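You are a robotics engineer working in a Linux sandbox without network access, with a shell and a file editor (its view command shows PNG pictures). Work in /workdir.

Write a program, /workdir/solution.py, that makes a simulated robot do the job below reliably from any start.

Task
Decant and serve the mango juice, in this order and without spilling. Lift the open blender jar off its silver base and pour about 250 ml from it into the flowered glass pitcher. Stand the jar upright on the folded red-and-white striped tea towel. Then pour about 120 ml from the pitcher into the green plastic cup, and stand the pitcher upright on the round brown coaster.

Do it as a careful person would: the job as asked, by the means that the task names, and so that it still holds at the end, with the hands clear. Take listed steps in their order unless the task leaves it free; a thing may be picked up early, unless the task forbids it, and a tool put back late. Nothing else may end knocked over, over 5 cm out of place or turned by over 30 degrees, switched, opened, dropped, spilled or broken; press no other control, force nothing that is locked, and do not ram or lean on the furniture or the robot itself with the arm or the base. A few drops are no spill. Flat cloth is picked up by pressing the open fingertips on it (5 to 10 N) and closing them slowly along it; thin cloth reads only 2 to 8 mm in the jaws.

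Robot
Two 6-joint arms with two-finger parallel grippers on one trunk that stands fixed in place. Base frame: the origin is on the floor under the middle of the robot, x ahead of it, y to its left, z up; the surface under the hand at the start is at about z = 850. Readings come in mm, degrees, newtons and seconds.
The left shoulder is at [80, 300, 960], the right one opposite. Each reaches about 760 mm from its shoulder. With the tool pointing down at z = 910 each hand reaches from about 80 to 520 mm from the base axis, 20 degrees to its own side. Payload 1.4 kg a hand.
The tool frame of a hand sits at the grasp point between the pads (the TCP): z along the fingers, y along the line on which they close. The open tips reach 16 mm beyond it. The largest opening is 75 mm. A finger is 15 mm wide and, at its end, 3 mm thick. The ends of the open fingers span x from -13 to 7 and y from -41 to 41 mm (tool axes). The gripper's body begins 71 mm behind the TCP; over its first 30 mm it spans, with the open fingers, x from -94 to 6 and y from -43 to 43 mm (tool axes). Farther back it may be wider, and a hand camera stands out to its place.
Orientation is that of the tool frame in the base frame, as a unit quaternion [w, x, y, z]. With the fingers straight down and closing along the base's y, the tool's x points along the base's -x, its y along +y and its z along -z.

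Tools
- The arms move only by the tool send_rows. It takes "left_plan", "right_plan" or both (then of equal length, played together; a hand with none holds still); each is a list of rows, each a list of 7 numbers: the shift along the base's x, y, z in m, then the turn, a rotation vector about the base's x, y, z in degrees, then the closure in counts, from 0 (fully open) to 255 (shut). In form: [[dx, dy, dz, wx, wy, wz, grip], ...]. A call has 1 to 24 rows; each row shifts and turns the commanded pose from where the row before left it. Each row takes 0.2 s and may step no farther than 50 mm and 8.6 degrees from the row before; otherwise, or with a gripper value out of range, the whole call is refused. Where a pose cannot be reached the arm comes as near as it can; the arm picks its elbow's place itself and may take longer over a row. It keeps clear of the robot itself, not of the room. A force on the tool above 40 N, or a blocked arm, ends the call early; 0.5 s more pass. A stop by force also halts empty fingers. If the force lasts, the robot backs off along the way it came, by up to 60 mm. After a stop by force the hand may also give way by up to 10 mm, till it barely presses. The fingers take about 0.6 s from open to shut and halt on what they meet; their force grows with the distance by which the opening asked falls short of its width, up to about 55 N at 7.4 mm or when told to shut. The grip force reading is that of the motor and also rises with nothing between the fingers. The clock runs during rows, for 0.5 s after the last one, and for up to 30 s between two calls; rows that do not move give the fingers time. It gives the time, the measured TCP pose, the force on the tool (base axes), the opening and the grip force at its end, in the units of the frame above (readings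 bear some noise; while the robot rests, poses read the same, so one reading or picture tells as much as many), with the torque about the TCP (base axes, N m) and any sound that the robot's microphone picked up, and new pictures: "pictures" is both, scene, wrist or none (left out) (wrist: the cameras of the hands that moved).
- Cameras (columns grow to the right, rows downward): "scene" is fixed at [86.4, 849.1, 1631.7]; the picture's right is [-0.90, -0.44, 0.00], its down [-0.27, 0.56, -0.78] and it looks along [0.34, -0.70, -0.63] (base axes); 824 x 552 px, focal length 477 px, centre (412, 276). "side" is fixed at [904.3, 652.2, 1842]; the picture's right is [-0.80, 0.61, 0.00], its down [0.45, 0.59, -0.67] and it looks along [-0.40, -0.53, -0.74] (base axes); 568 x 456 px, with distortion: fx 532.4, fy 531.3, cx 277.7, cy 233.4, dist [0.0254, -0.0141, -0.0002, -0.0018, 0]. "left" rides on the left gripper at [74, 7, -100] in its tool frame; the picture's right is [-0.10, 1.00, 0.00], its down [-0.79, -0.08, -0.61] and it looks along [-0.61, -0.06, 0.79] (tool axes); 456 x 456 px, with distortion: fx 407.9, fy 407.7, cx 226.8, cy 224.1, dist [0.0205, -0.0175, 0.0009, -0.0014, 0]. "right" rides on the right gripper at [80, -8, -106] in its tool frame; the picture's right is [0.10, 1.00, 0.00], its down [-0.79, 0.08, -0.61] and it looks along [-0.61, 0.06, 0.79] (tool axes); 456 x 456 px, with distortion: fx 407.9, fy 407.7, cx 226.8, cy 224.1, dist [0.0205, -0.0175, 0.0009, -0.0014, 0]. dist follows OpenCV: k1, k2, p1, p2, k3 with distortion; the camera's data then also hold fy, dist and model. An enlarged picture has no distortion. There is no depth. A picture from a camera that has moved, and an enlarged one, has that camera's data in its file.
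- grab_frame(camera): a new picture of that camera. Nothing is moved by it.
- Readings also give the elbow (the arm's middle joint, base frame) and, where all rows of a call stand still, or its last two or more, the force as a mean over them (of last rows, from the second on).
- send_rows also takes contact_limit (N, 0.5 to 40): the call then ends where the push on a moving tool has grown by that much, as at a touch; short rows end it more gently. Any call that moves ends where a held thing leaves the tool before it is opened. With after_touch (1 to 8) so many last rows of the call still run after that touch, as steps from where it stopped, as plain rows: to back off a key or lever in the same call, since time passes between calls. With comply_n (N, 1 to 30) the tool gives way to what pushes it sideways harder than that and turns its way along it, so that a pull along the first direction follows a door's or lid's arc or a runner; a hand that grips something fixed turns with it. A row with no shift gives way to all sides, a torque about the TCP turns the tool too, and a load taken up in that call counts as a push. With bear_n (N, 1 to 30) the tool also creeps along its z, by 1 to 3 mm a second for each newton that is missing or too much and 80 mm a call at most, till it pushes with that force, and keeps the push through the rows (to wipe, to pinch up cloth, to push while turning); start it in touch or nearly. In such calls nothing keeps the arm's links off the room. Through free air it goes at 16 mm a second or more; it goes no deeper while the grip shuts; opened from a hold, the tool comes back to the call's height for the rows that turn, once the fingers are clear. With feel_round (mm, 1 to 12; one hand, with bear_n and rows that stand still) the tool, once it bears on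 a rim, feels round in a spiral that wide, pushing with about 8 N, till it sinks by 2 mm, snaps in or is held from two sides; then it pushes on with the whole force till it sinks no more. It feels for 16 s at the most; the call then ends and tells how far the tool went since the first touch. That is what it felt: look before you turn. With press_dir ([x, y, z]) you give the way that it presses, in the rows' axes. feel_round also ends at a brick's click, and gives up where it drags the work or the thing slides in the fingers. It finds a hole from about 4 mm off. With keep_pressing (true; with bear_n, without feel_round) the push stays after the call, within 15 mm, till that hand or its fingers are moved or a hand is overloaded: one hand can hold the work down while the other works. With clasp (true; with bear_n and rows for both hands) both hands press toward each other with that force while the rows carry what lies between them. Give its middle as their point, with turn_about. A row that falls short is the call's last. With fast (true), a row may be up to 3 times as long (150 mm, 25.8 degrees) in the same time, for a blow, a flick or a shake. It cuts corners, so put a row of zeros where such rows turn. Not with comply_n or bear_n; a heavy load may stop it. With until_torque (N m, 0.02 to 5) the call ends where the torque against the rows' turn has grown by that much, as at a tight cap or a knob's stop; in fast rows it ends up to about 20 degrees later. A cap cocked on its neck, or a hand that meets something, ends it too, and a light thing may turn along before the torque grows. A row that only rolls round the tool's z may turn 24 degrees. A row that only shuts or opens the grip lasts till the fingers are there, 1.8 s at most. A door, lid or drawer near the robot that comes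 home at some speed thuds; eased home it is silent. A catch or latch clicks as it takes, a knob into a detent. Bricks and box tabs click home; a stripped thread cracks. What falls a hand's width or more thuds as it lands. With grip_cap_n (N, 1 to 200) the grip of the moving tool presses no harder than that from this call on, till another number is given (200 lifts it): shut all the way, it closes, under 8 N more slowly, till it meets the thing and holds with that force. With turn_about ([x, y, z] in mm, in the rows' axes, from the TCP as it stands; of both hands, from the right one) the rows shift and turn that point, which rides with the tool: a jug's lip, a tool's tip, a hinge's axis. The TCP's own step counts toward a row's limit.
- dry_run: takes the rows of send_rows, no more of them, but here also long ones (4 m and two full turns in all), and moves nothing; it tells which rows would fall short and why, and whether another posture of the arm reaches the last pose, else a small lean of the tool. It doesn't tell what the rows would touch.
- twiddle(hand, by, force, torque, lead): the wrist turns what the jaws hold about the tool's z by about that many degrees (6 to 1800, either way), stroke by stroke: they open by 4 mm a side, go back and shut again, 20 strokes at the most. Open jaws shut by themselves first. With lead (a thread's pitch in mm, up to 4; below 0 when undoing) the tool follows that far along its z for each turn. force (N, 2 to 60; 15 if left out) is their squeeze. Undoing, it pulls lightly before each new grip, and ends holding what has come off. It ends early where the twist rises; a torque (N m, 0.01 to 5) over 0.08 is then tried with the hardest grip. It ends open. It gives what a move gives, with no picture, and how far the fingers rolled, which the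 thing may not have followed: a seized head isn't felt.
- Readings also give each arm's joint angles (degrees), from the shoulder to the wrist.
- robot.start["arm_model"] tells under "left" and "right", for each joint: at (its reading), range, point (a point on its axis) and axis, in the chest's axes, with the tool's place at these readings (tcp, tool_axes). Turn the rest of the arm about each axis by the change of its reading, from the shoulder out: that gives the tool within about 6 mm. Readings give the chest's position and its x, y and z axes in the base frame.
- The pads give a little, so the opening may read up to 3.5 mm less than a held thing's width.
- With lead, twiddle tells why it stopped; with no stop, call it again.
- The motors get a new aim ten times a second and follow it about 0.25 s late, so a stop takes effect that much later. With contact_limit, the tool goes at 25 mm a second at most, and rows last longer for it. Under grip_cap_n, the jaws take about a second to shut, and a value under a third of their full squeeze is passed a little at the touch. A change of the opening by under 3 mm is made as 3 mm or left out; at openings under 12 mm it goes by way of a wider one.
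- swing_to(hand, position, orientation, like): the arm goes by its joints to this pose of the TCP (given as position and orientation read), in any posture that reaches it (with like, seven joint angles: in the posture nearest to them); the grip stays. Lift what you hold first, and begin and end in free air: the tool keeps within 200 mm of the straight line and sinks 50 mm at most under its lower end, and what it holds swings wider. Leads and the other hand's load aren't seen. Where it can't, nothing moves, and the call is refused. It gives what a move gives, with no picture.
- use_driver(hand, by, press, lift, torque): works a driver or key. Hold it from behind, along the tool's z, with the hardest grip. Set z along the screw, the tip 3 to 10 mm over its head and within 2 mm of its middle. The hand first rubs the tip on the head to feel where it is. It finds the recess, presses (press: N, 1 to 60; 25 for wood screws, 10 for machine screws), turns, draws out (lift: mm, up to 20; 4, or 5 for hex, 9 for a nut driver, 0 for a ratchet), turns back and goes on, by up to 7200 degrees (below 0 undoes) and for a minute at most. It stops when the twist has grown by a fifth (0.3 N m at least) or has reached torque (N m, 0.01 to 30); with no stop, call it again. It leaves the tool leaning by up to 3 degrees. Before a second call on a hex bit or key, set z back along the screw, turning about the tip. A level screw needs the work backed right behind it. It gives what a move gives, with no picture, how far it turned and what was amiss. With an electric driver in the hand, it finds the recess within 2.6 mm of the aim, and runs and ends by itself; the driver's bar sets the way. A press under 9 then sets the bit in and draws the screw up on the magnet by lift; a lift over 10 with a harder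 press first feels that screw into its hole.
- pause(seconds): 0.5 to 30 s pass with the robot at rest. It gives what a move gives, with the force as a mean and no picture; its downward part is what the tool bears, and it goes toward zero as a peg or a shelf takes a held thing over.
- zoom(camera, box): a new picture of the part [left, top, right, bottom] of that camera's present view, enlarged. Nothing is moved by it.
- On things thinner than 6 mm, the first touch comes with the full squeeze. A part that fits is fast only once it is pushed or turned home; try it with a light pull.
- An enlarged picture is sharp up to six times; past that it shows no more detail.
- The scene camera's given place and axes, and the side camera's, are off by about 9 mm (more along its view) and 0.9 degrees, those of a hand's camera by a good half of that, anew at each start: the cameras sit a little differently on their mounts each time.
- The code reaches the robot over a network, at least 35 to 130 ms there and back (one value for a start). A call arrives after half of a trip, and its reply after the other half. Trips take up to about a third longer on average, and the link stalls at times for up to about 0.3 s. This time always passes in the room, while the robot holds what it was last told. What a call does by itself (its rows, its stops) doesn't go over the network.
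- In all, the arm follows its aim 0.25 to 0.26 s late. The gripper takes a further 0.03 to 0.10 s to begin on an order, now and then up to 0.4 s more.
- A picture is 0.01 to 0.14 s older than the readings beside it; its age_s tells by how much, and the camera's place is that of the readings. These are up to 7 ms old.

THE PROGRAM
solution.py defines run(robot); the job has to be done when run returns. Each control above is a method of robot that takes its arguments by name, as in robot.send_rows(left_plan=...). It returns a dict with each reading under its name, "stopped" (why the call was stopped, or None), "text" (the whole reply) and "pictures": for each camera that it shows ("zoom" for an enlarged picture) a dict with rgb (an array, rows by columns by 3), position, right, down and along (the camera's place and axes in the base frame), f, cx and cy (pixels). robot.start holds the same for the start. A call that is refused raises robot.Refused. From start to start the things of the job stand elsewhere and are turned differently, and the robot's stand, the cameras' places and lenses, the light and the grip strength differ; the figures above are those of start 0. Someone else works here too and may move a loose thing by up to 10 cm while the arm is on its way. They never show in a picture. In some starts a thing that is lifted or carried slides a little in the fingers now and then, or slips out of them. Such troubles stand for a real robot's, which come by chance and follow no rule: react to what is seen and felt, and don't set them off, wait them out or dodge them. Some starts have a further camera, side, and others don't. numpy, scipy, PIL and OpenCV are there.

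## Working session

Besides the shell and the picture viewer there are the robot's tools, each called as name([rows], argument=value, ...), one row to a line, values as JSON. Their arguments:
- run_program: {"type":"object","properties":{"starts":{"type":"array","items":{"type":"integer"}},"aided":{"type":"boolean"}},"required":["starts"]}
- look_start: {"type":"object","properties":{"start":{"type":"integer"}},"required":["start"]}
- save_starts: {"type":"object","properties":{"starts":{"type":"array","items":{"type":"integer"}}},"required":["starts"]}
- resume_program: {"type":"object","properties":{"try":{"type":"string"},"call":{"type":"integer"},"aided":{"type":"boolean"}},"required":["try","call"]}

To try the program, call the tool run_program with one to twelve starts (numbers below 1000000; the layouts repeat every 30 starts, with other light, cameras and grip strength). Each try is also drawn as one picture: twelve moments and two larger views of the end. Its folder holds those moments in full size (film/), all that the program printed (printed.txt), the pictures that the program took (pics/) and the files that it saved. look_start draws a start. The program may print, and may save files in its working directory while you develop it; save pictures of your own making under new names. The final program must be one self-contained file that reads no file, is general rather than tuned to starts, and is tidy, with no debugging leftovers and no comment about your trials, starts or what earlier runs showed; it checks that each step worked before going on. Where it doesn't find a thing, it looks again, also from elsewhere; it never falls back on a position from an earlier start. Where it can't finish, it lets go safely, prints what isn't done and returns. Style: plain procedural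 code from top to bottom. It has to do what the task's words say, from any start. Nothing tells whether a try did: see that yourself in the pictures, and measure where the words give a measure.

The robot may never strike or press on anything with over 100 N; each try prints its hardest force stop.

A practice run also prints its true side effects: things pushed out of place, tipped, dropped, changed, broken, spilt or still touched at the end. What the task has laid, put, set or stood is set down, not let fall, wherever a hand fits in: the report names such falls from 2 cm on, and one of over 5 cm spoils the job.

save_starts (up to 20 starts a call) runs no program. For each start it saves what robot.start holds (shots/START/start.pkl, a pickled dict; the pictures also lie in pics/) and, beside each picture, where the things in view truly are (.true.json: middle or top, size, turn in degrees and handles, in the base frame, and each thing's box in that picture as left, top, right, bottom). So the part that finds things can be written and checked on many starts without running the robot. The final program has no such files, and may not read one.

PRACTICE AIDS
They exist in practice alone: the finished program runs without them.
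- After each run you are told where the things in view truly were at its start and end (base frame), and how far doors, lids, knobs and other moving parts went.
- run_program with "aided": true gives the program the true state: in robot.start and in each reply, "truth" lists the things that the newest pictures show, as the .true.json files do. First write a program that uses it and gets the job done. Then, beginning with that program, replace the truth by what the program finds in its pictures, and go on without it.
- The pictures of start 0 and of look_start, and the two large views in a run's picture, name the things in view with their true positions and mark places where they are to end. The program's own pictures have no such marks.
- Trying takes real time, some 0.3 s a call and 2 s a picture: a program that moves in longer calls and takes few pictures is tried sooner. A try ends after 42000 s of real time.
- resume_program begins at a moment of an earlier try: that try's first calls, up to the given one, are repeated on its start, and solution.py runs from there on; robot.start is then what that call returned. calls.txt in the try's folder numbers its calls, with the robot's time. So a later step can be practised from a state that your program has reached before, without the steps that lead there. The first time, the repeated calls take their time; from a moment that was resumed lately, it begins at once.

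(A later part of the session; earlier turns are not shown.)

```bash
cd /workdir && cat src/e_plan.py src/c_know.py
```

```text
# ---------------------------------------------------------------- room to move

ROOMY = 9.0         # room is counted in degrees to a joint limit, or in units of 2.5 mm of gap
TIGHT = 1.5
FIRST_LIFT = 22.0
CARRY_HEIGHT = COUNTER + 150
# From which x on unknown things may stand how high: before the survey, and after it.
UNSURVEYED = ([230, 330, 600, 680], [0, 225, 225, 390])
SURVEYED = ([510, 580], [0, 125])
# Random detours: how wide, how many, and how much room the best may lack.  Narrow ones vary the best so far.
SEARCH_ROUNDS = ((0, 0, 1), (0.5, 60, 2), (1, 150, 2.5), (0.5, 100, 3), (1.8, 300, 3.5), (0.6, 200, 4), (0.3, 200, 6))


def cones_of(poses):
    """The cones (x, y, z0, z1, r0, r1) that cover the given standing things."""
    rows = [[*carry(T, [[x, 0, 0]])[0, :2], T[2, 3] + z0, T[2, 3] + z1, r0, r1]
            for name, T in poses.items() for x, z0, z1, r0, r1 in BULK[name.split()[0]]]
    return np.array(rows).reshape(-1, 6)


def standing(*without):
    """The poses of all known things that no hand holds."""
    return {name: located(name) for name in S["found"]
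            if name not in without and not S["parent"][name]}


def gap(points, radii, poses):
    """The least distance from balls (..., n, 3) to the given standing things."""
    least = np.full(points.shape[:-2], 500.0)
    for x, y, z0, z1, r0, r1 in cones_of(poses):
        z = points[..., 2]
        side = np.hypot(points[..., 0] - x, points[..., 1] - y) - np.interp(z, [z0, z1], [r0, r1])
        end = np.maximum(z - z1, z0 - z)
        d = np.hypot(np.maximum(side, 0), np.maximum(end, 0)) + np.minimum(np.maximum(side, end), 0)
        least = np.minimum(least, (d - radii).min(-1))
    return least


def ball_gap(points, radii, centres, others):
    d = (points ** 2).sum(-1)[..., None] + (centres ** 2).sum(-1) - 2 * points @ centres.T
    return ((np.sqrt(np.maximum(d, 0)) - others).min(-1) - radii).min(-1)


def moving_balls(hand, q, name=None, grasp=None):
    """Balls round an arm in the postures q, and round what it holds."""
    centres, radii = arm_balls(hand, q)
    if name is None:
        return centres, radii
    points = carry(tool_at(hand, q) @ inv(grasp), skin(name))
    return np.concatenate([centres, points], -2), np.r_[radii, np.full(points.shape[-2], 3.0)]


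def holding(hand):
    """What a hand holds and the tool's pose in that thing's frame, or two times None."""
    name = S[hand]["holds"]
    return (name, inv(S["pose"][name])) if name else (None, None)


def rest_pose(hand):
    return shift(290, 430 * HANDS[hand], 1230) @ pointing(15 * HANDS[hand], 35)


def room(hand, q, poses, name=None, grasp=None, load=NO_LOAD, avoid=None):
    """The room of an arm in the postures q among standing things and the balls to avoid, or the resting arm."""
    centres, radii = moving_balls(hand, q, name, grasp)
    arm = len(arm_balls(hand, np.zeros(6))[1])
    avoid = avoid or arm_balls(OTHER[hand], joints_for(OTHER[hand], rest_pose(OTHER[hand])))
    clear = np.minimum(gap(centres, radii, poses), (centres[..., :arm, 2] - radii[:arm]).min(-1) - COUNTER)
    return np.minimum(joint_room(hand, q, load), np.minimum(clear, ball_gap(centres, radii, *avoid) - 10) / 2.5)


def headroom(hand, q):
    """The room of an arm over the height up to which things may stand that are not known."""
    centres, radii = arm_balls(hand, q)
    reach, heights = S["clutter"]
    return (centres[..., 2] - radii - COUNTER - np.interp(centres[..., 0] + radii, reach, heights)).min(-1) / 2.5


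def other_arm(hand):
    other = OTHER[hand]
    return moving_balls(other, S[other]["aim"], *holding(other))


def shortfall(free, enough):
    """How much room each path lacks at its worst; near its ends it needs no more than it has there."""
    t = np.linspace(0, 1, free.shape[1])
    wanted = np.minimum(enough, np.minimum(free[0, 0] + 20 * t, free[0, -1] + 20 * (1 - t)))
    return np.maximum(wanted - free, 0).max(-1)


def way_off_blender(hand):
    """Postures that raise the held jar over the blender's collar and draw it toward the arm."""
    rise = max(top_of("blender")[2] + 6 - foot_height("jar"), 0) * UP
    inward = 60 * unit((ARM_ROOT * [1, HANDS[hand], 1] - place(located(hand))) * [1, 1, 0])
    corners = np.array([0 * UP, rise, rise + 0.2 * inward + 6 * UP, rise + inward + 24 * UP])
    return joints_for(hand, shift(*along(corners)[0].T) @ aimed(hand))


def route(hand, goal):
    """Postures that lead round all obstacles to the posture goal; a held vessel stays upright."""
    name, grasp = holding(hand)
    first = way_off_blender(hand) if name == "jar" and on_blender() else S[hand]["aim"][None]
    start, rng = first[-1], S["random"]
    tall, flat = standing(*FLAT), {thing: T for thing, T in standing().items() if thing in FLAT}
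    t = np.linspace(0, 1, 37)
    bumps = np.stack([np.interp(t, [0, 1 / 3, 2 / 3], [0, 1, 0]), np.interp(t, [1 / 3, 2 / 3, 1], [0, 1, 0])], -1)
    kept = np.zeros((1, 2, 6))
    for width, count, tolerance in SEARCH_ROUNDS:
        knots = (rng.normal(size=(count, 2, 6)) * 0.6 + rng.normal(size=(count, 1, 6))) * width
        knots = np.vstack([kept, knots + kept * (width < 0.9)])
        detours = bumps @ knots
        if name:
            A, B = tool_at(hand, np.stack([start, goal])) @ inv(grasp)
            vessel = nudge(A, t[:, None] * between(A, B) + detours * [50, 50, 40, 0, 0, 12])
            q = joints_for(hand, vessel @ grasp)
        else:
            q = start + t[:, None] * (goal - start) + detours * [16, 18, 18, 20, 16, 10]
        lack = np.max([shortfall(room(hand, q, tall, name, grasp, S[hand]["load"], other_arm(hand)), ROOMY),
                       shortfall(gap(*moving_balls(hand, q, name, grasp), flat) / 2.5, ROOMY / 2),
                       shortfall(headroom(hand, q), 0)], 0)
        if name:
            lowest = min(A[2, 3], B[2, 3], CARRY_HEIGHT) - 5
            lack = np.maximum(lack, (lowest - vessel[..., 2, 3].min(-1)) / 2.5)
        best = np.argmin(size(np.diff(q, axis=1)).sum(-1) + 100 * lack)
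        if lack[best] < tolerance:
            return np.vstack([first[:-1], q[best]])
        kept = knots[best][None]
    raise GiveUp(f"no free way for the {hand} arm")


# ---------------------------------------------------------------- choosing grasps and poses

YAWS = np.arange(-180, 180, 7.5)


def by_rim(grasp):
    return bool(grasp[2, 3] > 190)


def way_in(grasp):
    """Tool poses that lead to a grasp: from behind a handle, or from above the rim."""
    share = np.linspace(1, 0, 5)
    if by_rim(grasp):
        return shift(z=45 * share) @ grasp
    back = -62 * unit(grasp[:3, 2] * [1, 1, 0])
    return shift(back[0] * share, back[1] * share, 14 * share) @ grasp


def way_out(grasp):
    """The way back from a grasp; the fingers dip, which lifts the camera off the counter."""
    dip = max(np.degrees(np.arcsin(grasp[2, 2])) + 8, 0)
    return way_in(grasp)[::-1] @ turn("y", np.linspace(0, dip, 5))


def pick_room(hand, name, poses, grasp, around, lift):
    """The room for taking a vessel that stands at any of the poses."""
    free = room(hand, joints_for(hand, poses[..., None, :, :] @ way_in(grasp)[::2]), around).min(-1)
    raised = shift(z=np.array([0, lift])) @ poses[..., None, :, :] @ grasp
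    loaded = joint_room(hand, joints_for(hand, raised), load_of(name, grasp)).min(-1)
    return np.minimum(free, loaded)


def leaning(held, planned, share):
    """A vessel on the edge of its foot, leaning so as to make up for a share of its slide in the jaws."""
    up = held[:3, :3] @ planned[2, :3]
    edge = -FOOT * unit(up * [1, 1, 0])
    lean = np.degrees(np.arccos(min(up[2], 1))) * unit(np.cross(up, UP))
    return nudge(shift(*edge), np.multiply.outer(share, np.r_[0, 0, 0, lean])) @ shift(*-edge)


def eased(held, planned, share):
    """The tool's pose at such a leaning vessel, in the frame in which that would stand upright."""
    return leaning(held, planned, share) @ held


def way_down(name, held, planned, share):
    """Tool poses that let a leaning vessel turn in the jaws till it stands on its foot."""
    leans = leaning(held, planned, share * np.linspace(1, 0, 5))
    pinch = place(leans @ held @ shift(z=-DEPTH[name]))
    return shift(*(pinch - pinch[0]).T) @ leans[0] @ held


def pour_tools(name, mouth, yaw, tilts, held, planned):
    """The tool's poses for pouring; the nearer upright, the more the vessel may lean."""
    return pouring(name, mouth, yaw, tilts) @ eased(held, planned, np.clip(1 - tilts / 55, 0, 1))


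def pour_room(hand, name, grasp, planned, mouth, around):
    """For each of YAWS, the room for tilting a vessel over a mouth."""
    tilts = np.array([0, 25, 50, 65, 75, 85, POUR_PATH[name][-1, 0]])
    q = joints_for(hand, pour_tools(name, mouth, YAWS[:, None], tilts, grasp, planned))
    free = joint_room(hand, q).min(-1)
    near = free > 0
    free[near] = room(hand, q[near], around, name, grasp, load_of(name, grasp, 30)).min(-1)
    return free


def stand_room(hand, name, held, planned, share, spot, around):
    """For each of YAWS, the room for standing a vessel on a spot and drawing the hand off."""
    down, way = upright(spot, YAWS[:, None]), way_down(name, held, planned, share)
    q = joints_for(hand, shift(z=np.array([0, 60, CARRY_HEIGHT - spot[2]])) @ down @ way[0])
    free = np.minimum(room(hand, q, around, name, held), joint_room(hand, q, load_of(name, held)) + 10)
    leaving = room(hand, joints_for(hand, down @ way_out(way[-1])[::4]), around)
    return np.minimum(free.min(-1), leaving.min(-1)) + 1


def best_yaw(free, near):
    """The one of YAWS with enough room that is the least turn away from the yaw near."""
    turned = np.abs((YAWS - near + 180) % 360 - 180)
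    k = np.argmax(np.minimum(free, 2 * ROOMY) - turned / 30)
    if free[k] < -2:
        raise GiveUp("the place is out of reach or too crowded")
    return YAWS[k]


def on_blender():
    return size(place(located("jar") - located("blender"))[:2]) < 50


def lift_of(name):
    return FIRST_LIFT if name == "jar" and on_blender() else CARRY_HEIGHT - COUNTER


def around_later(name):
    """The things that will stand round a vessel when its turn comes."""
    around = standing(name, *FLAT)
    if name == "pitcher" and on_blender():
        around["jar"] = upright(top_of("towel"), 90)
    return around


def serving_options(name, into, onto):
    """Each (hand, grasp, room for the pour and for standing the vessel down afterwards)."""
    around, options = around_later(name), []
    for hand in HANDS:
        for grasp in handle_grasps(name):
            free = stand_room(hand, name, grasp, grasp, 0, top_of(onto), around).max()
            if free > 0 and into:
                free = min(free, pour_room(hand, name, grasp, grasp, top_of(into), around).max())
            options.append((hand, grasp, free))
    return options


def grasp_rooms(name, poses, options, ignore=()):
    """The room of each option (first axis) for a vessel that stands at each of the poses."""
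    around = {k: T for k, T in around_later(name).items() if k not in ignore}
    return np.array([np.minimum(free, pick_room(hand, name, poses, grasp, around, lift_of(name)))
                     if free > 0 else np.full(poses.shape[:-2], free - 50.0)
                     for hand, grasp, free in options])


def liking(options):
    """Better is a nearly level grasp that turns the spout toward the other hand's camera."""
    return np.array([-4 * abs(grasp[2, 2] + 0.1) - 3 * (grasp[1, 2] * HANDS[hand] > 0)
                     for hand, grasp, _ in options])


def choose_grasp(name, options, ignore=()):
    """The hand and the handle grasp with the most room, and that room."""
    free = grasp_rooms(name, located(name), options, ignore)
    k = np.argmax(np.minimum(free, 1.6 * ROOMY) + liking(options))
    return options[k][0], options[k][1], free[k]


def room_beside(poses, balls):
    """The room between the pitcher at each of the poses and the balls, if there are any."""
    return gap(carry(inv(poses), balls[0]), balls[1], {"pitcher": np.eye(4)}) / 2.5 if balls else ROOMY


def choose_shift(options, keep_clear):
    """The hand, rim grasp and goal that bring the pitcher's handle within reach and keep some balls clear."""
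    now = located("pitcher")
    dx, dy, dyaw = grid([0, -20, -40, -60, -80, -120], [0, -30, 30, -60, 60, -90], np.r_[0:106:15, -105:0:15])
    moves = np.stack([dx, dy, 0 * dx, 0 * dx, 0 * dx, dyaw], -1)
    ways = nudge(now, moves[:, None] * np.linspace(0, 1, 6)[:, None])
    around = standing("pitcher")
    clear = gap(carry(ways, skin("pitcher")), 0.0, around)
    clear = np.minimum(clear[:, -1], clear[:, 1:].min(-1) + 10) / 2.5
    on_counter = ways[:, -1, 0, 3] > min(place(located(k))[0] for k in ("cup", "coaster")) + 40
    gain = (np.minimum(grasp_rooms("pitcher", ways[:, -1], options), ROOMY) + liking(options)[:, None]).max(0)
    gain = np.minimum(gain, room_beside(ways[:, -1], keep_clear)) - np.hypot(dx, dy) / 80 - np.abs(dyaw) / 60
    useful = (gain > gain[0]) & (clear >= TIGHT) & (on_counter | (dx == 0))         # the first move is none
    if not useful.any():
        return None
    ways, clear, gain = ways[useful], clear[useful], gain[useful]
    best, move = -np.inf, None
    for hand in HANDS:
        for grasp in rim_grasps():
            start = pick_room(hand, "pitcher", now, grasp, around, 20)
            if start < TIGHT:
                continue
            q = joints_for(hand, shift(z=15) @ ways @ grasp)
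            free = room(hand, q, around, load=load_of("pitcher", grasp)).min(-1)
            free = np.minimum(np.minimum(free, start), clear)
            score = np.where(free < TIGHT, -np.inf, gain + 2 * np.minimum(free - 0.7 * ROOMY, 0) - 12 * grasp[2, 2])
            if score.max() > best:
                best, move = score.max(), (hand, grasp, ways[np.argmax(score), -1])
    return move


def swept(hand, tools, name=None, grasp=None):
    """The balls that an arm passes through in the given tool poses."""
    centres, radii = moving_balls(hand, joints_for(hand, tools), name, grasp)
    return centres.reshape(-1, 3), np.tile(radii, len(tools))




# ---------------------------------------------------------------- what is known, and how well
#
# One Kalman filter holds the poses of the things and of the cameras, and the offsets of the
# joints from their readings.  A hand's camera and a held vessel hang on that hand.

OFFSET_SPREAD = np.array([0.8, 1.5, 1.7, 2.5, 1.5, 2.4])


def spread(mm, degrees):
    """The covariance of a pose with these standard deviations."""
    return np.diag(np.r_[np.broadcast_to(mm, 3), np.broadcast_to(degrees, 3)] ** 2.0)


def standing_spread(mm, yaw):
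    return spread([mm, mm, 0.5], [0.15, 0.15, yaw])


def grip_spread(name, mm, degrees):
    """The covariance of a held vessel that shifts and turns about the grasp point."""
    T = S["pose"][name]
    A = between(T, nudge(np.eye(4), 0.01 * np.eye(6)) @ T).T / 0.01
    return A @ spread(mm, degrees) @ A.T


def block(name):
    k = 6 * S["order"].index(name)
    return slice(k, k + 6)


def believe(name, value, cov, parent=None):
    """Start a pose, or an arm's offsets, afresh."""
    if name not in S["order"]:
        S["order"].append(name)
        S["cov"] = np.pad(S["cov"], (0, 6))
    S["pose"][name], S["parent"][name] = value, parent
    S["cov"][block(name)] = S["cov"][:, block(name)] = 0
    doubt(name, cov)


def doubt(name, cov):
    S["cov"][block(name), block(name)] += cov


def posture(hand):
    """The true angles of an arm's joints."""
    return S["read"][hand] + S["pose"][hand]


def located(name, dx=None):
    """The pose of a tool, camera or thing, optionally for a change dx of the filter's state."""
    if name is None:
        return np.eye(4)
    d = np.zeros(6) if dx is None else dx[..., block(name)]
    if name in HANDS:
        return tool_at(name, posture(name) + d)
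    return located(S["parent"][name], dx) @ nudge(S["pose"][name], d)


def seen_from(frame, name):
    """A pose in another frame, and its derivative by the filter's state."""
    dx = np.eye(len(S["cov"])) * 0.01
    T = inv(located(frame)) @ located(name)
    return T, between(T, inv(located(frame, dx)) @ located(name, dx)).T / 0.01


def hang(name, parent):
    """Let a thing move with a hand from now on, or with none."""
    T, H = seen_from(parent, name)
    F = np.eye(len(S["cov"]))
    F[block(name)] = H
    S["cov"], S["pose"][name], S["parent"][name] = F @ S["cov"] @ F.T, T, parent


def correct(H, residual, noise):
    """Take in the measurement H dx = residual, which has the covariance noise."""
    P = S["cov"]
    gain = np.linalg.solve(H @ P @ H.T + noise, H @ P).T
    P = P - gain @ H @ P
    S["cov"], dx = (P + P.T) / 2, gain @ residual
    for name in S["order"]:
        if name in HANDS:
            S["pose"][name] = S["pose"][name] + dx[block(name)]
            S[name]["aim"] = S[name]["aim"] + dx[block(name)]
        else:
            S["pose"][name] = nudge(S["pose"][name], dx[block(name)])


def knowledge():
    """A copy of all that correct() and doubt() change."""
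    return dict(S["pose"]), S["cov"].copy(), {hand: S[hand]["aim"] for hand in HANDS}


def recall(poses, cov, aims):
    S.update(pose=dict(poses), cov=cov.copy())
    for hand, aim in aims.items():
        S[hand]["aim"] = aim


def camera_pose(picture):
    T = shift(*picture["position"])
    axes = np.array([picture["right"], picture["down"], picture["along"]], float).T
    T[:3, :3] = Rotation.from_matrix(axes).as_matrix()
    return T


def reading(reply, hand):
    w, x, y, z = reply[hand + "_orientation"]
    T = shift(*reply[hand + "_position"])
    T[:3, :3] = Rotation.from_quat([x, y, z, w]).as_matrix()
    return T


def take_readings(reply):
    """Follow the arms' readings; play in the joints and in the grip adds doubt as they move."""
    read = {hand: np.delete(reply[hand + "_joint angles"], 2) for hand in HANDS}
    for hand in HANDS:
        motion = np.minimum(np.abs(read[hand] - S["read"][hand]).max() / 15, 1)
        doubt(hand, np.diag((0.12 * OFFSET_SPREAD) ** 2) * motion)
        if S[hand]["holds"]:
            doubt(S[hand]["holds"], grip_spread(S[hand]["holds"], 0.8, 0.6) * motion)
        S[hand].update(width=reply[hand + "_gripper_width"], squeeze=reply[hand + "_grip_force"])
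    S["read"] = read


def begin(robot):
    start = robot.start
    S.clear()
    S.update(robot=robot, random=np.random.default_rng(1), pose={}, parent={}, order=[], cov=np.zeros((0, 0)),
             found=[], lens={}, done=0, clutter=UNSURVEYED, juice={"jar": 325.0, "pitcher": 0.0, "cup": 0.0},
             read={hand: np.delete(start[hand + "_joint angles"], 2) for hand in HANDS})
    for hand in HANDS:
        S[hand] = dict(aim=S["read"][hand], command=reading(start, hand), trim=np.zeros(6), lag=np.zeros(6),
                       load=NO_LOAD, holds=None, gripped=0.0, opening=75.0, width=75.0, options={})
        believe(hand, np.zeros(6), np.diag(OFFSET_SPREAD ** 2))
    for camera, picture in start["pictures"].items():
        S["lens"][camera] = dict(picture, size=np.array(picture["rgb"].shape[1::-1]), white=white_of(picture["rgb"]))
        if camera in HANDS:
            believe(camera + " camera", inv(reading(start, camera)) @ camera_pose(picture), spread(4.5, 0.35), camera)
        else:
            believe(camera + " camera", camera_pose(picture), spread(8.0, 0.7))
```

```bash
cd /workdir && sed -n 1,330p src/h_task.py
```

```text
# ---------------------------------------------------------------- looking round

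def rest(hand):
    if size(place(located(hand) - rest_pose(hand))) > 40:
        travel(hand, rest_pose(hand))


def raise_arms():
    """Lift both hands straight up out of the things, then draw them back."""
    for hand in HANDS:
        check_fingers(hand)
        x, y, z = place(located(hand))
        pitches, path = np.arange(90, 15, -5), []
        for height in np.linspace(z + 40, COUNTER + 290, 6):
            tools = shift(x, y, height) @ pointing(0, pitches)
            wanted = np.interp(height, [COUNTER + 130, COUNTER + 290], [90, 45])
            fit = np.minimum(joint_room(hand, joints_for(hand, tools)), 4) - np.abs(pitches - wanted) / 50
            path.append(tools[np.argmax(fit)])
        slide(hand, np.array(path + [rest_pose(hand)]), pace=1.4)
        check_fingers(hand)


def move_to_look(hand, points, elevation, distance, balls, avoid=None):
    """Bring an empty hand's camera to where it sees the points; tells whether it could."""
    avoid = together(other_arm(hand), avoid) if avoid else other_arm(hand)
    for tool in viewpoints(hand, points, elevation, distance, balls, avoid):
        try:
            path = route(hand, joints_for(hand, tool))
        except GiveUp:
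            continue
        S[hand]["opening"] = 75.0
        go(hand, path)
        return True
    return False


def free_hands(name):
    """The empty hands, the one nearest to a thing first."""
    hands = [hand for hand in HANDS if not S[hand]["holds"]]
    return sorted(hands, key=lambda hand: -HANDS[hand] * place(located(name))[1])


def close_look(hand, name, elevation):
    """Pictures of a standing thing from a hand that is brought near it, and from the fixed cameras."""
    move_to_look(hand, outline_of(name), elevation, 350, blockers(hand, name))
    return pictures(fixed_cameras() + [hand], name)


def inspect(name, first=None):
    """Make sure where a standing thing is, from one place after another."""
    hands = sorted(free_hands(name), key=lambda hand: hand != first)
    for elevation in (20 if name == "jar" else 35, 55):
        for hand in hands:
            if recognised(name, close_look(hand, name, elevation)):
                return hand
            rest(hand)
    raise GiveUp(f"cannot see the {name}")


def sweep(bands, elevation):
    """Pictures of the counter's front and of its back from each hand, for these distances to its side."""
    views = []
    for hand, side in HANDS.items():
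        for xs, zs, rise in (([360, 520, 680], [30], elevation), ([720, 820], [160, 340], elevation - 35)):
            for y in bands:
                points = np.stack(grid(xs, side * y + np.array([-150, 0, 150]), COUNTER + np.array(zs)), -1)
                if move_to_look(hand, points, rise, 490, blockers(hand)):
                    views.append(snap(hand))
            bands = bands[::-1]
        rest(hand)
    return views


def find_things(views):
    """Find those things of the job that are not known yet; tells whether all are known then."""
    names = ("cup", "jar", "pitcher", "coaster", "towel")
    for name in names:
        found = [] if name in S["found"] else candidates(name, views, WORKTOP, COUNTER + JAR_SEAT * (name == "jar"))
        if found and found[0][0] > FOUND:
            pin(name, found[0][1], views)
    return len(S["found"]) == len(names)


def survey():
    """Find the things of the job and the tumblers that stand among them."""
    tiles = [np.stack(grid([340, 820], [y - 190, y + 190], [COUNTER, COUNTER + 230]), -1)
             for y in (-560, -190, 190, 540)]
    views = [view for camera in fixed_cameras() for tile in tiles if (view := snap(camera, tile, 10))]
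    for bands, elevation in (([400, 120], 50), ([600, 260, -40], 65), ([500, 180], 38)):
        views += sweep(bands, elevation)
        if find_things(views):
            break
    else:
        raise GiveUp("cannot find all the things; found: " + ", ".join(S["found"]))
    S["found"].append("blender")
    believe("blender", shift(z=-JAR_SEAT) @ located("jar"), standing_spread(5, 1))
    for name in ("jar", "pitcher"):
        close = []
        for elevation, hand in [(elevation, hand) for elevation in (25, 50) for hand in free_hands(name)]:
            close += close_look(hand, name, elevation)
            rest(hand)
            if find_handle(name, close):
                break
        else:
            raise GiveUp(f"cannot see the handle of the {name}")
        views += close
        if name == "jar":
            weigh_jar(close)
    believe("blender", shift(z=-JAR_SEAT) @ located("jar"), standing_spread(5, 1))
    hand = free_hands("cup")[0]
    move_to_look(hand, outline_of("cup") + [110, 0, 0], 45, 420, blockers(hand))
    views.append(snap(hand))
    rest(hand)
    for k, (score, point) in enumerate(candidates("glass", views, WORKTOP, COUNTER)):
        if score > FOUND and gap(point[None] + 60 * UP, 0.0, standing()) > 25:
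            pin(f"glass {k}", point, views)
    S["clutter"] = SURVEYED


def weigh_jar(views):
    """Tell from the pictures how much juice the jar holds; it must be enough for the job."""
    found = [(volume, error) for volume, error in juice_in("jar", views) if volume > JAR_POUR]
    if found:
        volumes, errors = np.array(found).T
        usual = abs(volumes - np.median(volumes)) <= np.median(abs(volumes - np.median(volumes))) + 20
        S["juice"]["jar"] = np.average(volumes[usual], weights=errors[usual] ** -2)


def moved(name, before, mm=20.0):
    off = between(before, located(name))
    return size(off[:3]) > mm or (name in HANDLE and size(off[3:]) > 0.6 * mm)


def slid_by(hand, grasp):
    """The degrees by which a held vessel has turned in the jaws since it was held at this grasp."""
    return size(between(holding(hand)[1], grasp)[3:])


def approach(hand, T, name):
    """Travel to the pose T by a standing thing; False if that moves on the way, or what is held slides."""
    before, (vessel, held) = located(name), holding(hand)
    path = route(hand, joints_for(hand, T))
    far = np.flatnonzero(size(place(tool_at(hand, path) - T)) > 130)
    if len(far) > 4:
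        go(hand, path[:far[-1] + 1])
        look(fixed_cameras() + list(HANDS), name, *[vessel] * bool(vessel))
        if moved(name, before) or (vessel and slid_by(hand, held) > SLID):
            return False
        path = path[far[-1] + 1:]
    go(hand, path)
    return True


# ---------------------------------------------------------------- taking and leaving a vessel

JAW_GAP = 42.0      # the opening for going round a handle or a rim
SLID = 9.0          # a turn in the jaws after which the way is planned anew
ASKEW = {"jar": 22.0, "pitcher": 14.0}      # and one after which the vessel is gripped anew before pouring
SWUNG = 24.0        # and one after which it is gripped anew in any case
STANDS_ON = {"jar": "towel", "pitcher": "coaster"}
OFF_CENTRE = {"towel": 35.0, "coaster": 22.0}       # how far from the middle it may stand


def reach_grasp(hand, name, grasp):
    """Guide the open jaws round a grasp by the hand's camera; False if the vessel is not there."""
    planned, way = located(name), way_in(grasp)
    S[hand]["opening"] = 75.0
    if not approach(hand, planned @ way[0], name):
        return False
    check = 2 if by_rim(grasp) else 0       # from higher up, the hand's camera sees too little of a rim
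    for step, stop in enumerate((0, 0, 2, 4)):
        if stop == 2:
            set_jaws(hand, JAW_GAP)
        slide(hand, located(name) @ way[max(stop - 1, 0):stop + 1], pace=0.45)
        settle(hand)
        seen = look([hand] + fixed_cameras() * (step == 0 or by_rim(grasp)), name)
        if (step == check and not seen) or moved(name, planned, 35):
            slide(hand, planned @ way[stop::-1], pace=0.5)
            return False
    slide(hand, located(name) @ grasp, pace=0.3)
    settle(hand)
    return True


def draw_off(hand, grasp):
    """Open the jaws and take them back from a grasp."""
    relax(hand)
    S[hand].update(holds=None, load=NO_LOAD, options={"grip_cap_n": 200})
    set_jaws(hand, JAW_GAP)
    slide(hand, located(hand) @ inv(grasp) @ way_out(grasp), pace=0.45)


def check_hold(hand):
    """See how the vessel sits in the hand, if need be from close by with the other one."""
    name, other = S[hand]["holds"], OTHER[hand]
    if look([hand] + fixed_cameras() + [other], name):
        return
    for elevation in (20, 50):
        move_to_look(other, outline_of(name), elevation, 480, blockers(other, name))
        seen = look([other, hand] + fixed_cameras(), name)
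        rest(other)
        if seen:
            return
    raise GiveUp(f"cannot see the {name} in the hand")


def grip_and_lift(hand, name, grasp, height):
    """Shut the jaws, take over the vessel's weight bit by bit and raise it; False if they hold nothing."""
    arm = S[hand]
    set_jaws(hand, 0.0)
    if not 1.5 < arm["width"] < 24:
        draw_off(hand, grasp)
        return False
    relax(hand)
    arm.update(holds=name, gripped=arm["width"], grasp=grasp, taken=located(name))
    hang(name, hand)
    doubt(name, grip_spread(name, 3, 2))
    look([hand], name)
    for share in (0.35, 0.6, 0.8, 1):
        slide(hand, shift(z=1.5) @ aimed(hand), load=share * load_of(name, holding(hand)[1]), rows=4)
    slide(hand, shift(z=height - 3) @ aimed(hand), pace=0.2)
    doubt(name, grip_spread(name, 3, 2))
    check_hold(hand)
    return True


def let_go(hand, spot, share):
    """Lower the held vessel till the spot bears it, right it if it leans, and draw the open hand off."""
    arm = S[hand]
    (name, held), load = holding(hand), arm["load"]
    way = way_down(name, held, arm["grasp"], share)
    down = upright(spot, yaw_of(located(hand) @ inv(way[0])))
    slide(hand, shift(z=-6) @ down @ way[0], pace=0.15)
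    for part in (0.65, 0.3, 0):
        follow(hand, arm["aim"], load=part * load, rows=4)
    if foot_height(name) < spot[2] + 25 and tilt_of(located(name)) > 10:
        arm["options"] = {"grip_cap_n": 12}
        slide(hand, down @ way, pace=0.15)
        S["pose"][name] = inv(way[-1])
        doubt(name, grip_spread(name, *SLIDE))
        look([hand] + fixed_cameras(), name)
    if foot_height(name) > spot[2] + 25 or tilt_of(located(name)) > 20:
        arm["options"] = {"grip_cap_n": 200}
        slide(hand, shift(z=50) @ down @ way[0], pace=0.15, load=load)
        raise Stopped(f"the {name} does not come down on its place")
    T = located(name)
    believe(name, upright([*place(T)[:2], spot[2]], yaw_of(T)), standing_spread(10, 8) + spread([0, 0, 2], 0))
    draw_off(hand, way[-1])


def regain(name):
    """After a slip, take the hand away and find the vessel; it must have stayed upright."""
    hand = S["parent"][name]
    T, taken = located(name), S[hand]["taken"]
    z = taken[2, 3] if size(place(T - taken)[:2]) < 60 else COUNTER + 5
    believe(name, upright([*place(T)[:2], z], yaw_of(T)), spread([12, 12, 4], [2, 2, 8]))
    draw_off(hand, S[hand]["grasp"])
    inspect(name, hand)


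def shift_pitcher(hand, grasp, goal):
    """Take the pitcher by its rim, and turn and shift it just over the counter."""
    rest(OTHER[hand])
    if reach_grasp(hand, "pitcher", grasp):
        start = located("pitcher")
        if grip_and_lift(hand, "pitcher", grasp, 14):
            slide(hand, shift(z=16) @ blend(start, goal, 6) @ holding(hand)[1], pace=0.5)
            check_hold(hand)
            let_go(hand, place(goal), 0)
    inspect("pitcher", hand)


def ready_pitcher(into):
    """See to it that the pitcher's handle can be reached and that it leaves room for the jar."""
    options, keep_clear = serving_options("pitcher", into, "coaster"), None
    if on_blender():
        hand, grasp, _ = choose_grasp("jar", serving_options("jar", "pitcher", "towel"), ["pitcher"])
        keep_clear = swept(hand, located("jar") @ way_in(grasp))
    for wanted in (5.5, 4, 3, TIGHT) if keep_clear else (TIGHT, TIGHT, 0):
        free = min(choose_grasp("pitcher", options)[2], room_beside(located("pitcher"), keep_clear))
        move = free < wanted and choose_shift(options, keep_clear)
        if not move:
            return
        shift_pitcher(*move)


def look_round():
    """Check by the fixed cameras where the loose things stand."""
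    for name in ("pitcher", "cup", "coaster", "towel"):
        if not S["parent"][name] and size(place(located(name) - located("jar"))[:2]) > 50:
            look(fixed_cameras(), name)


def pick_up(name, into, onto):
    """Take a vessel by its handle and lift it a little."""
    for _ in range(5):
        look_round()
        ready_pitcher(into if name == "pitcher" else "cup")
        hand, grasp, free = choose_grasp(name, serving_options(name, into, onto))
        if free < -3:
            raise GiveUp(f"the handle of the {name} is out of reach")
        rest(OTHER[hand])
        before = located(name)
        if inspect(name, hand) != hand or moved(name, before):
            rest(OTHER[hand])
            hand, grasp, _ = choose_grasp(name, serving_options(name, into, onto))
        if reach_grasp(hand, name, grasp) and grip_and_lift(hand, name, grasp, FIRST_LIFT):
            return
    raise GiveUp(f"could not grip the {name}")


def raise_clear(hand):
    """Bring the held vessel up to the height at which it is carried."""
    rise = CARRY_HEIGHT - place(located(S[hand]["holds"]))[2]
    if rise > 40:
        slide(hand, shift(z=rise) @ aimed(hand), pace=0.45)
        check_hold(hand)


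def leeway(hand):
    """The shares of its slide by which the held vessel may lean; one that has swung far stays as it hangs."""
    swung = tilt_of(leaning(holding(hand)[1], S[hand]["grasp"], 1)) > SWUNG
    return np.ones(1) if swung else np.linspace(0, 1, 9)


def standing_plan(hand, spot):
    """The yaw for standing a vessel down, and the share by which it must lean for the arm to have room."""
    (name, held), planned = holding(hand), S[hand]["grasp"]
```

```bash
cd /workdir && sed -n 330,620p src/h_task.py; cat dev/shiftb.py
```

```text
    (name, held), planned = holding(hand), S[hand]["grasp"]
    for share in leeway(hand):
        free = stand_room(hand, name, held, planned, share, spot, standing(*FLAT))
        if free.max() > 3:
            break
    return best_yaw(free, yaw_of(located(hand) @ inv(eased(held, planned, share)))), share


def stand(name, onto):
    """Stand the held vessel upright on the middle of a flat thing; tells whether it is there."""
    hand = S["parent"][name]
    watcher, before, held = OTHER[hand], located(onto), holding(hand)[1]
    rest(watcher)
    yaw, share = standing_plan(hand, top_of(onto))
    grasp = eased(held, S[hand]["grasp"], share)
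    column = shift(z=np.array([0, 70, CARRY_HEIGHT - top_of(onto)[2]])) @ upright(top_of(onto), yaw)
    if not approach(hand, column[-1] @ grasp, onto):
        return False
    points = np.concatenate([carry(shift(z=30) @ column[0], skin(name)), outline_of(onto)])
    move_to_look(watcher, points, 25, 400, blockers(watcher, name), swept(hand, column @ grasp, name, held))
    cameras = [hand, watcher] + fixed_cameras()
    seen = look(cameras, onto, name)
    if onto not in seen:
        inspect(onto)
        rest(watcher)
    if name not in seen:
        check_hold(hand)
    for height in (50, 16, 0):
        if moved(onto, before) or slid_by(hand, held) > SLID:
            return False
        if height:
            grasp = eased(holding(hand)[1], S[hand]["grasp"], share)
            slide(hand, shift(z=height) @ upright(top_of(onto), yaw) @ grasp, pace=0.5)
            settle(hand, 2.5)
            look(cameras, name, onto)
    let_go(hand, top_of(onto), share)
    if name not in look(cameras, name, onto):
        inspect(name)
    rest(watcher)
    rest(hand)
    return size(place(located(name) - located(onto))[:2]) < OFF_CENTRE[onto]


def free_spot(hand):
    """A place for the held vessel: where it stood or near the counter's front, else where it is to end."""
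    (name, held), planned, taken = holding(hand), S[hand]["grasp"], place(S[hand]["taken"])
    front = min(place(located(thing))[0] for thing in ("cup", "coaster", "towel"))
    spots = [np.array([x, HANDS[hand] * y, COUNTER]) for x in (front + 25, front + 70) for y in range(-100, 500, 40)]
    choices = [(spot, standing(), 0) for spot in spots + [taken] * bool(taken[2] < COUNTER + 3)]
    choices.append((top_of(STANDS_ON[name]), standing(STANDS_ON[name]), 4))
    scores = []
    for spot, around, reluctance in choices:
        free = min(stand_room(hand, name, held, planned, leeway(hand).mean(), spot, standing(*FLAT)).max(),
                   gap(spot + np.outer([0, 90], UP), 70.0, around) / 2.5)
        scores.append(3 * min(free - 6, 0) - size(spot - place(located(name))) / 200 - reluctance)
    return choices[np.argmax(scores)][0]


def put_aside(hand):
    """Stand the held vessel on a free place."""
    name, held = holding(hand)
    follow(hand, S[hand]["aim"], load=load_of(name, held), rows=8)
    spot = free_spot(hand)
    yaw, share = standing_plan(hand, spot)
    grasp = eased(held, S[hand]["grasp"], share)
    if size(place(located(hand) - upright(spot, yaw) @ grasp)) > 70:
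        raise_clear(hand)
        travel(hand, upright([*spot[:2], CARRY_HEIGHT], yaw) @ grasp)
    slide(hand, upright(spot + 20 * UP, yaw) @ grasp, pace=0.5)
    settle(hand, 2.5)
    look([hand] + fixed_cameras(), name)
    let_go(hand, spot, share)


# ---------------------------------------------------------------- pouring
#
# The juice is poured in a few short tilts.  After each, the vessel keeps what its shape holds at a
# somewhat smaller tilt.  That difference is learnt from the level that the juice has reached.

LATE = {"jar": 1.1, "pitcher": 3.4}         # the difference to begin with
SHORT = {"jar": 0.6, "pitcher": 0.0}        # how far a tilt is aimed beyond what is wanted
PER_DEGREE = 27.0       # about so much more runs out for each degree
RESERVE = 80.0          # what the first tilt leaves lacking, in case the vessel is steeper than it seems
PORTION = 0.8           # of what is lacking, the most that any tilt aims at
ENOUGH, LEAST = 0.94, 0.89      # of the amount: where pouring ends, and what will do if it was broken off
TRICKLE, FAINT = 5.0, 50.0      # so little is no sign that juice ran, and so little may show no level


def tilt_to(hand, mouth, yaw, tilt, pace):
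    """Tilt the held vessel along its path over a mouth."""
    name, held = holding(hand)
    now = tilt_of(aimed(hand) @ inv(held))
    tilts = np.linspace(now, tilt, 2 + int(abs(tilt - now) / 10))[1:]
    slide(hand, pour_tools(name, mouth, yaw, tilts, held, S[hand]["grasp"]), pace=pace, load=load_of(name, held, tilt))


def juice_view(name):
    """Points of a vessel that a camera should see to read the juice's level, and a good elevation and distance."""
    points = carry(located(name), ring(30, 100, 60) if name == "cup" else ring(60, 22, 60))
    return np.concatenate([outline_of(name), points]), *((62, 340) if name == "cup" else (22, 420))


def watch_pour(hand, into, yaw, tilts):
    """Place the free hand's camera to see the lip, the mouth under it and the juice."""
    name, held = holding(hand)
    poses = pouring(name, top_of(into), yaw, tilts)
    lip = carry(poses[-1], skin(name)[skin(name)[:, 2] > 150])
    balls = together(blockers(*HANDS, name, into), screen_of(name, poses[0]),
                     arm_balls(hand, joints_for(hand, poses[0] @ held)))
    tools = pour_tools(name, top_of(into), yaw, np.arange(0, tilts[-1] + 15, 12), held, S[hand]["grasp"])
    points, elevation, distance = juice_view(into)
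    move_to_look(OTHER[hand], np.concatenate([lip, points]), elevation, distance, balls, swept(hand, tools, name, held))


def book(name, into, more):
    S["juice"][name] -= more
    S["juice"][into] += more


def take_level(name, into, vessel, cameras):
    """Correct what is thought to have been poured by the level in either vessel; tells whether that shows."""
    juice, shown = S["juice"], False
    views = [view for view in pictures(cameras, vessel, margin=20) if take_fit(fit_to(view, vessel, vessel))]
    found = juice_in(vessel, views)
    if vessel == name:
        found = [(juice[name] + juice[into] - volume, error + 4) for volume, error in found]
    usual = np.median([juice[into]] + [volume for volume, _ in found])
    for volume, error in sorted(found, key=lambda pair: abs(pair[0] - usual)):
        if (volume - juice[into]) ** 2 < 16 * (S["doubt"] + error ** 2):
            gain = S["doubt"] / (S["doubt"] + error ** 2)
            book(name, into, gain * (volume - juice[into]))
            S["doubt"], shown = (1 - gain) * S["doubt"], True
    return shown


def seek_level(name, into):
    """Look for the level from elsewhere: in the vessel that got the juice, else in the one that gave it."""
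    hand = OTHER[S["parent"][name]]
    S["doubt"] += PER_DEGREE ** 2
    for vessel in (into, name):
        move_to_look(hand, *juice_view(vessel), blockers(hand, vessel))
        if take_level(name, into, vessel, [hand] + fixed_cameras()):
            break


def reckon_flow(hand, into, had, readings):
    """Book what the held vessel has lost of the volume that it had, at these readings; gives its tilt there."""
    name = S[hand]["holds"]
    tilt = tilt_of(tool_at(hand, readings + S["pose"][hand]) @ S["pose"][name])
    book(name, into, S["juice"][name] - min(had, kept_at(name, tilt - S["late"])))
    return tilt


def tip(hand, into, yaw, amount):
    """One tilt that should pour the amount, and back to where nothing runs; gives the tilt and readings at its top."""
    name, juice, mouth, width = S[hand]["holds"], S["juice"], top_of(into), S[hand]["width"]
    brink = tilt_keeping(name, juice[name] - amount)
    tilt = min(brink + S["late"], POUR_PATH[name][-1, 0])
    tilt_to(hand, mouth, yaw, tilt - 9, 0.6)
    if abs(S[hand]["width"] - width) < 0.6:         # else the vessel has shifted in the jaws
        S["doubt"] += max(S["reserve"] / 2.5, 0.04 * (juice[into] + amount) + 3) ** 2
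        S["reserve"] -= RESERVE / 2
        lag = np.clip(tilt - 9 - tilt_of(located(name)), -1.5, 1.5)
        tilt_to(hand, mouth, yaw, tilt + lag + SHORT[name], 0.2)
        wait(1.2)
    readings = S["read"][hand]
    top = reckon_flow(hand, into, juice[name], readings)
    tilt_to(hand, mouth, yaw, brink - 22, 0.6)
    wait(1.5)
    return top, readings


def pour_once(hand, into, yaw, lacking, cameras):
    """Pour a part of what is lacking and learn from it; gives the vessels seen, and whether to go on."""
    name, juice = S[hand]["holds"], S["juice"]
    had = juice[name]
    thought, readings = tip(hand, into, yaw, min(lacking - S["reserve"], PORTION * lacking))
    seen = look(cameras, into, name)
    top = reckon_flow(hand, into, had, readings)
    surplus = PER_DEGREE * (top - thought)          # the vessel may have slid, before the top or after it
    S["doubt"] += surplus ** 2
    if not take_level(name, into, into, cameras[1:]):
        return seen, abs(surplus) < PER_DEGREE and (juice[into] < FAINT or had - juice[name] < TRICKLE)
    late = top - tilt_keeping(name, juice[name])
    if had - juice[name] > TRICKLE:
        S.update(late=late, reserve=surplus)
    else:
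        S.update(late=max(late, S["late"]), reserve=max(abs(surplus), S["reserve"]))
    return seen, True


def pour(name, into, amount):
    """Tilt the held vessel over another until that has got the amount; False if it had to break off."""
    hand, juice = S["parent"][name], S["juice"]
    held, planned, before = holding(hand)[1], S[hand]["grasp"], located(into)
    cameras = [hand, OTHER[hand]] + fixed_cameras()
    rest(OTHER[hand])
    yaw = best_yaw(pour_room(hand, name, held, planned, top_of(into), standing(*FLAT)), yaw_of(located(name)))
    if not approach(hand, pour_tools(name, top_of(into), yaw, 0.0, held, planned), into):
        return False
    onset = tilt_keeping(name, juice[name])
    watch_pour(hand, into, yaw, np.array([onset - 18, onset + 12]))
    seen, mouth, measured, tilts = look(cameras, into, name), None, True, [0.55 * onset, onset - 18]
    S.update(late=LATE[name], reserve=RESERVE)
    try:
        for _ in range(12):
            steady = len(seen) == 2 and not moved(into, before, 30) and slid_by(hand, held) < SLID
            if not (steady and measured) or juice[into] > ENOUGH * amount:
                break
            mouth = top_of(into)
            if tilts:
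                tilt_to(hand, mouth, yaw, tilts.pop(0), 0.6)
                settle(hand, 3)
                seen = look(cameras, into, name)
            else:
                seen, measured = pour_once(hand, into, yaw, amount - juice[into], cameras)
        else:
            if juice[into] < LEAST * amount:
                raise GiveUp(f"the {name} gives no more juice")
    finally:
        if mouth is not None and S[hand]["width"] > 0.4 * S[hand]["gripped"]:
            tilt_to(hand, mouth, yaw, 0.0, 0.7)
    check_hold(hand)
    if into not in seen:
        inspect(into)
    if not measured:
        seek_level(name, into)
    return juice[into] >= LEAST * amount


# ---------------------------------------------------------------- the job

STEPS = ["pour from the jar into the pitcher", "stand the jar on the towel",
         "pour from the pitcher into the cup", "stand the pitcher on the coaster"]


def serve(name, into, onto, amount):
    """Pour from a vessel and stand it down; a step that something gets in the way of is begun anew."""
    S["doubt"] = 0.0        # the variance of the volume poured
    poured, stops, regrips = False, 0, 0
    for _ in range(24):
        hand = next((hand for hand in HANDS if S[hand]["holds"]), None)
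        try:
            if not hand:
                pick_up(name, None if poured else into, onto)
            elif by_rim(S[hand]["grasp"]):
                put_aside(hand)
            elif slid_by(hand, S[hand]["grasp"]) > (SWUNG if poured else ASKEW[name]) and regrips < 3:
                regrips += 1
                rest(OTHER[hand])
                put_aside(hand)
            elif place(located(name))[2] < CARRY_HEIGHT - 40:
                raise_clear(hand)
            elif not poured:
                poured = pour(name, into, amount)
                S["done"] += int(poured)
            elif stand(name, onto):
                S["done"] += 1
                print(f"The {into} got about {S['juice'][into]:.0f} ml, and the {name} stands on the {onto}.")
                return
        except Slipped:
            regain(next(S[hand]["holds"] for hand in HANDS if S[hand]["holds"]))
        except Stopped:
            stops += 1
            if stops > 3:
                raise
    raise GiveUp(f"too many troubles with the {name}")


def wind_up():
    """Stand down whatever is still held, and take the hands away."""
    for hand in sorted(HANDS, key=lambda hand: bool(S[hand]["holds"])):
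        try:
            if S[hand]["holds"]:
                put_aside(hand)
            rest(hand)
        except Exception as why:
            print(f"The {hand} arm stays where it is: {why}.")


def run(robot):
    begin(robot)
    try:
        raise_arms()
        survey()
        serve("jar", "pitcher", "towel", JAR_POUR)
        serve("pitcher", "cup", "coaster", CUP_POUR)
    except Exception as why:        # whatever it was, nothing is left hanging in a hand
        print(f"Stopped: {why}. Not done: {'; '.join(STEPS[S['done']:])}.")
        wind_up()
# shiftb.py SRC MOVE SEEDS [LAYOUTS...] : the planning of the pitcher's shift on disturbed layouts
import sys,glob,pickle,time,os; sys.path.insert(0,'/workdir/dev')
for f in sorted(glob.glob(f'/workdir/{sys.argv[1]}/[a-h]_*.py')): exec(compile(open(f).read(),f,'exec'))
from truth import things
NAMES={'jar':'blender jar','pitcher':'flowered glass pitcher','cup':'plastic cup','coaster':'coaster','towel':'folded tea towel'}
OFF={'jar':24,'pitcher':16.5}
class R: pass
def setup(k,seed,move):
    r=R(); r.start=pickle.load(open(f'/workdir/shots/{k}/start.pkl','rb')); begin(r); T=things(k); rng=np.random.default_rng([k,seed]); P={}
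    for n,full in NAMES.items():
        t=T[full]; P[n]=upright([*t['centre'][:2],1000 if n=='jar' else 850],t['yaw'])@shift(-OFF.get(n,0))
    P['blender']=shift(z=-150)@P['jar']
    for j,d in enumerate([(-155,-330),(-165,-450),(-150,-570),(-140,-700)]): P[f'glass {j}']=upright(np.r_[place(P['jar'])[:2]+d,850],0)
    note=''; front=place(P['jar'])[0]-790+330
    if move:
        n=rng.choice(['pitcher','pitcher','cup','coaster','towel'])
        for _ in range(200):
            a=rng.uniform(0,6.283); d=rng.uniform(40,100); Q=shift(d*np.cos(a),d*np.sin(a))@P[n]
            if Q[0,3]>front+{'pitcher':70,'towel':80}.get(n,45) and gap(carry(Q,skin(n)),0.,{m:v for m,v in P.items() if m!=n})>8: P[n]=Q; note=f'{n}{np.round(d*np.array([np.cos(a),np.sin(a)])).astype(int).tolist()}'; break
    if os.environ.get('PHANTOM'):
        for _ in range(200):
            p=np.r_[place(P['pitcher'])[:2]+rng.uniform([-260,-200],[0,200]),850]
            if gap(p[None]+60*UP,0.,P)>25: P['glass 9']=upright(p,0); note+=f' phantom{p[:2].round().astype(int).tolist()}'; break
    common=rng.normal(size=2)*5
    for n,v in P.items():
        e=rng.normal(size=3)*[2.5,2.5,1.5]; believe(n,nudge(v,[*(e[:2]+common),0,0,0,e[2]*(n!='blender')]),standing_spread(1,1)); S['found'].append(n)
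    for h in HANDS:
        S['pose'][h]=rng.normal(size=6)*OFFSET_SPREAD*.7; S[h]['aim']=joints_for(h,rest_pose(h)); S['read'][h]=S[h]['aim']-S['pose'][h]
    S['clutter']=SURVEYED; return rng,note
def job(a):
    k,seed=a; rng,note=setup(k,seed,int(sys.argv[2])); moves=[]; t0=time.process_time()
    def fake(*a):
        if len(a)==2: a=choose_shift(*a)
        hand,grasp,goal=a; d=between(located('pitcher'),goal); moves.append(hand[0]+str(np.round(d[[0,1,5]]).astype(int).tolist()))
        e=rng.normal(size=3)*[4,4,3]; S['pose']['pitcher']=nudge(goal,[e[0],e[1],0,0,0,e[2]])
    globals()['shift_pitcher']=fake
    try:
        ready_pitcher('cup'); j=choose_grasp('jar',serving_options('jar','pitcher','towel'))[2]
        S['pose']['jar']=upright(top_of('towel'),90); S['juice']['pitcher']=250; moves.append('|'); ready_pitcher('cup')
        p=choose_grasp('pitcher',serving_options('pitcher','cup','coaster'))[2]; res=f'jar {j:.1f} pitcher {p:.1f}'+(' FAIL' if min(j,p)<-3 else ' tight' if min(j,p)<TIGHT else '')
    except GiveUp as x: res=f'FAIL {x}'
    print(k,seed,note,' '.join(moves).replace(', ',','),res,f'cpu {time.process_time()-t0:.0f}',flush=True)
if __name__=='__main__':
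    from multiprocessing import Pool
    with Pool(2) as p: p.map(job,[(k,s) for k in list(map(int,sys.argv[4:])) or range(30) for s in range(int(sys.argv[3]))],1)
```

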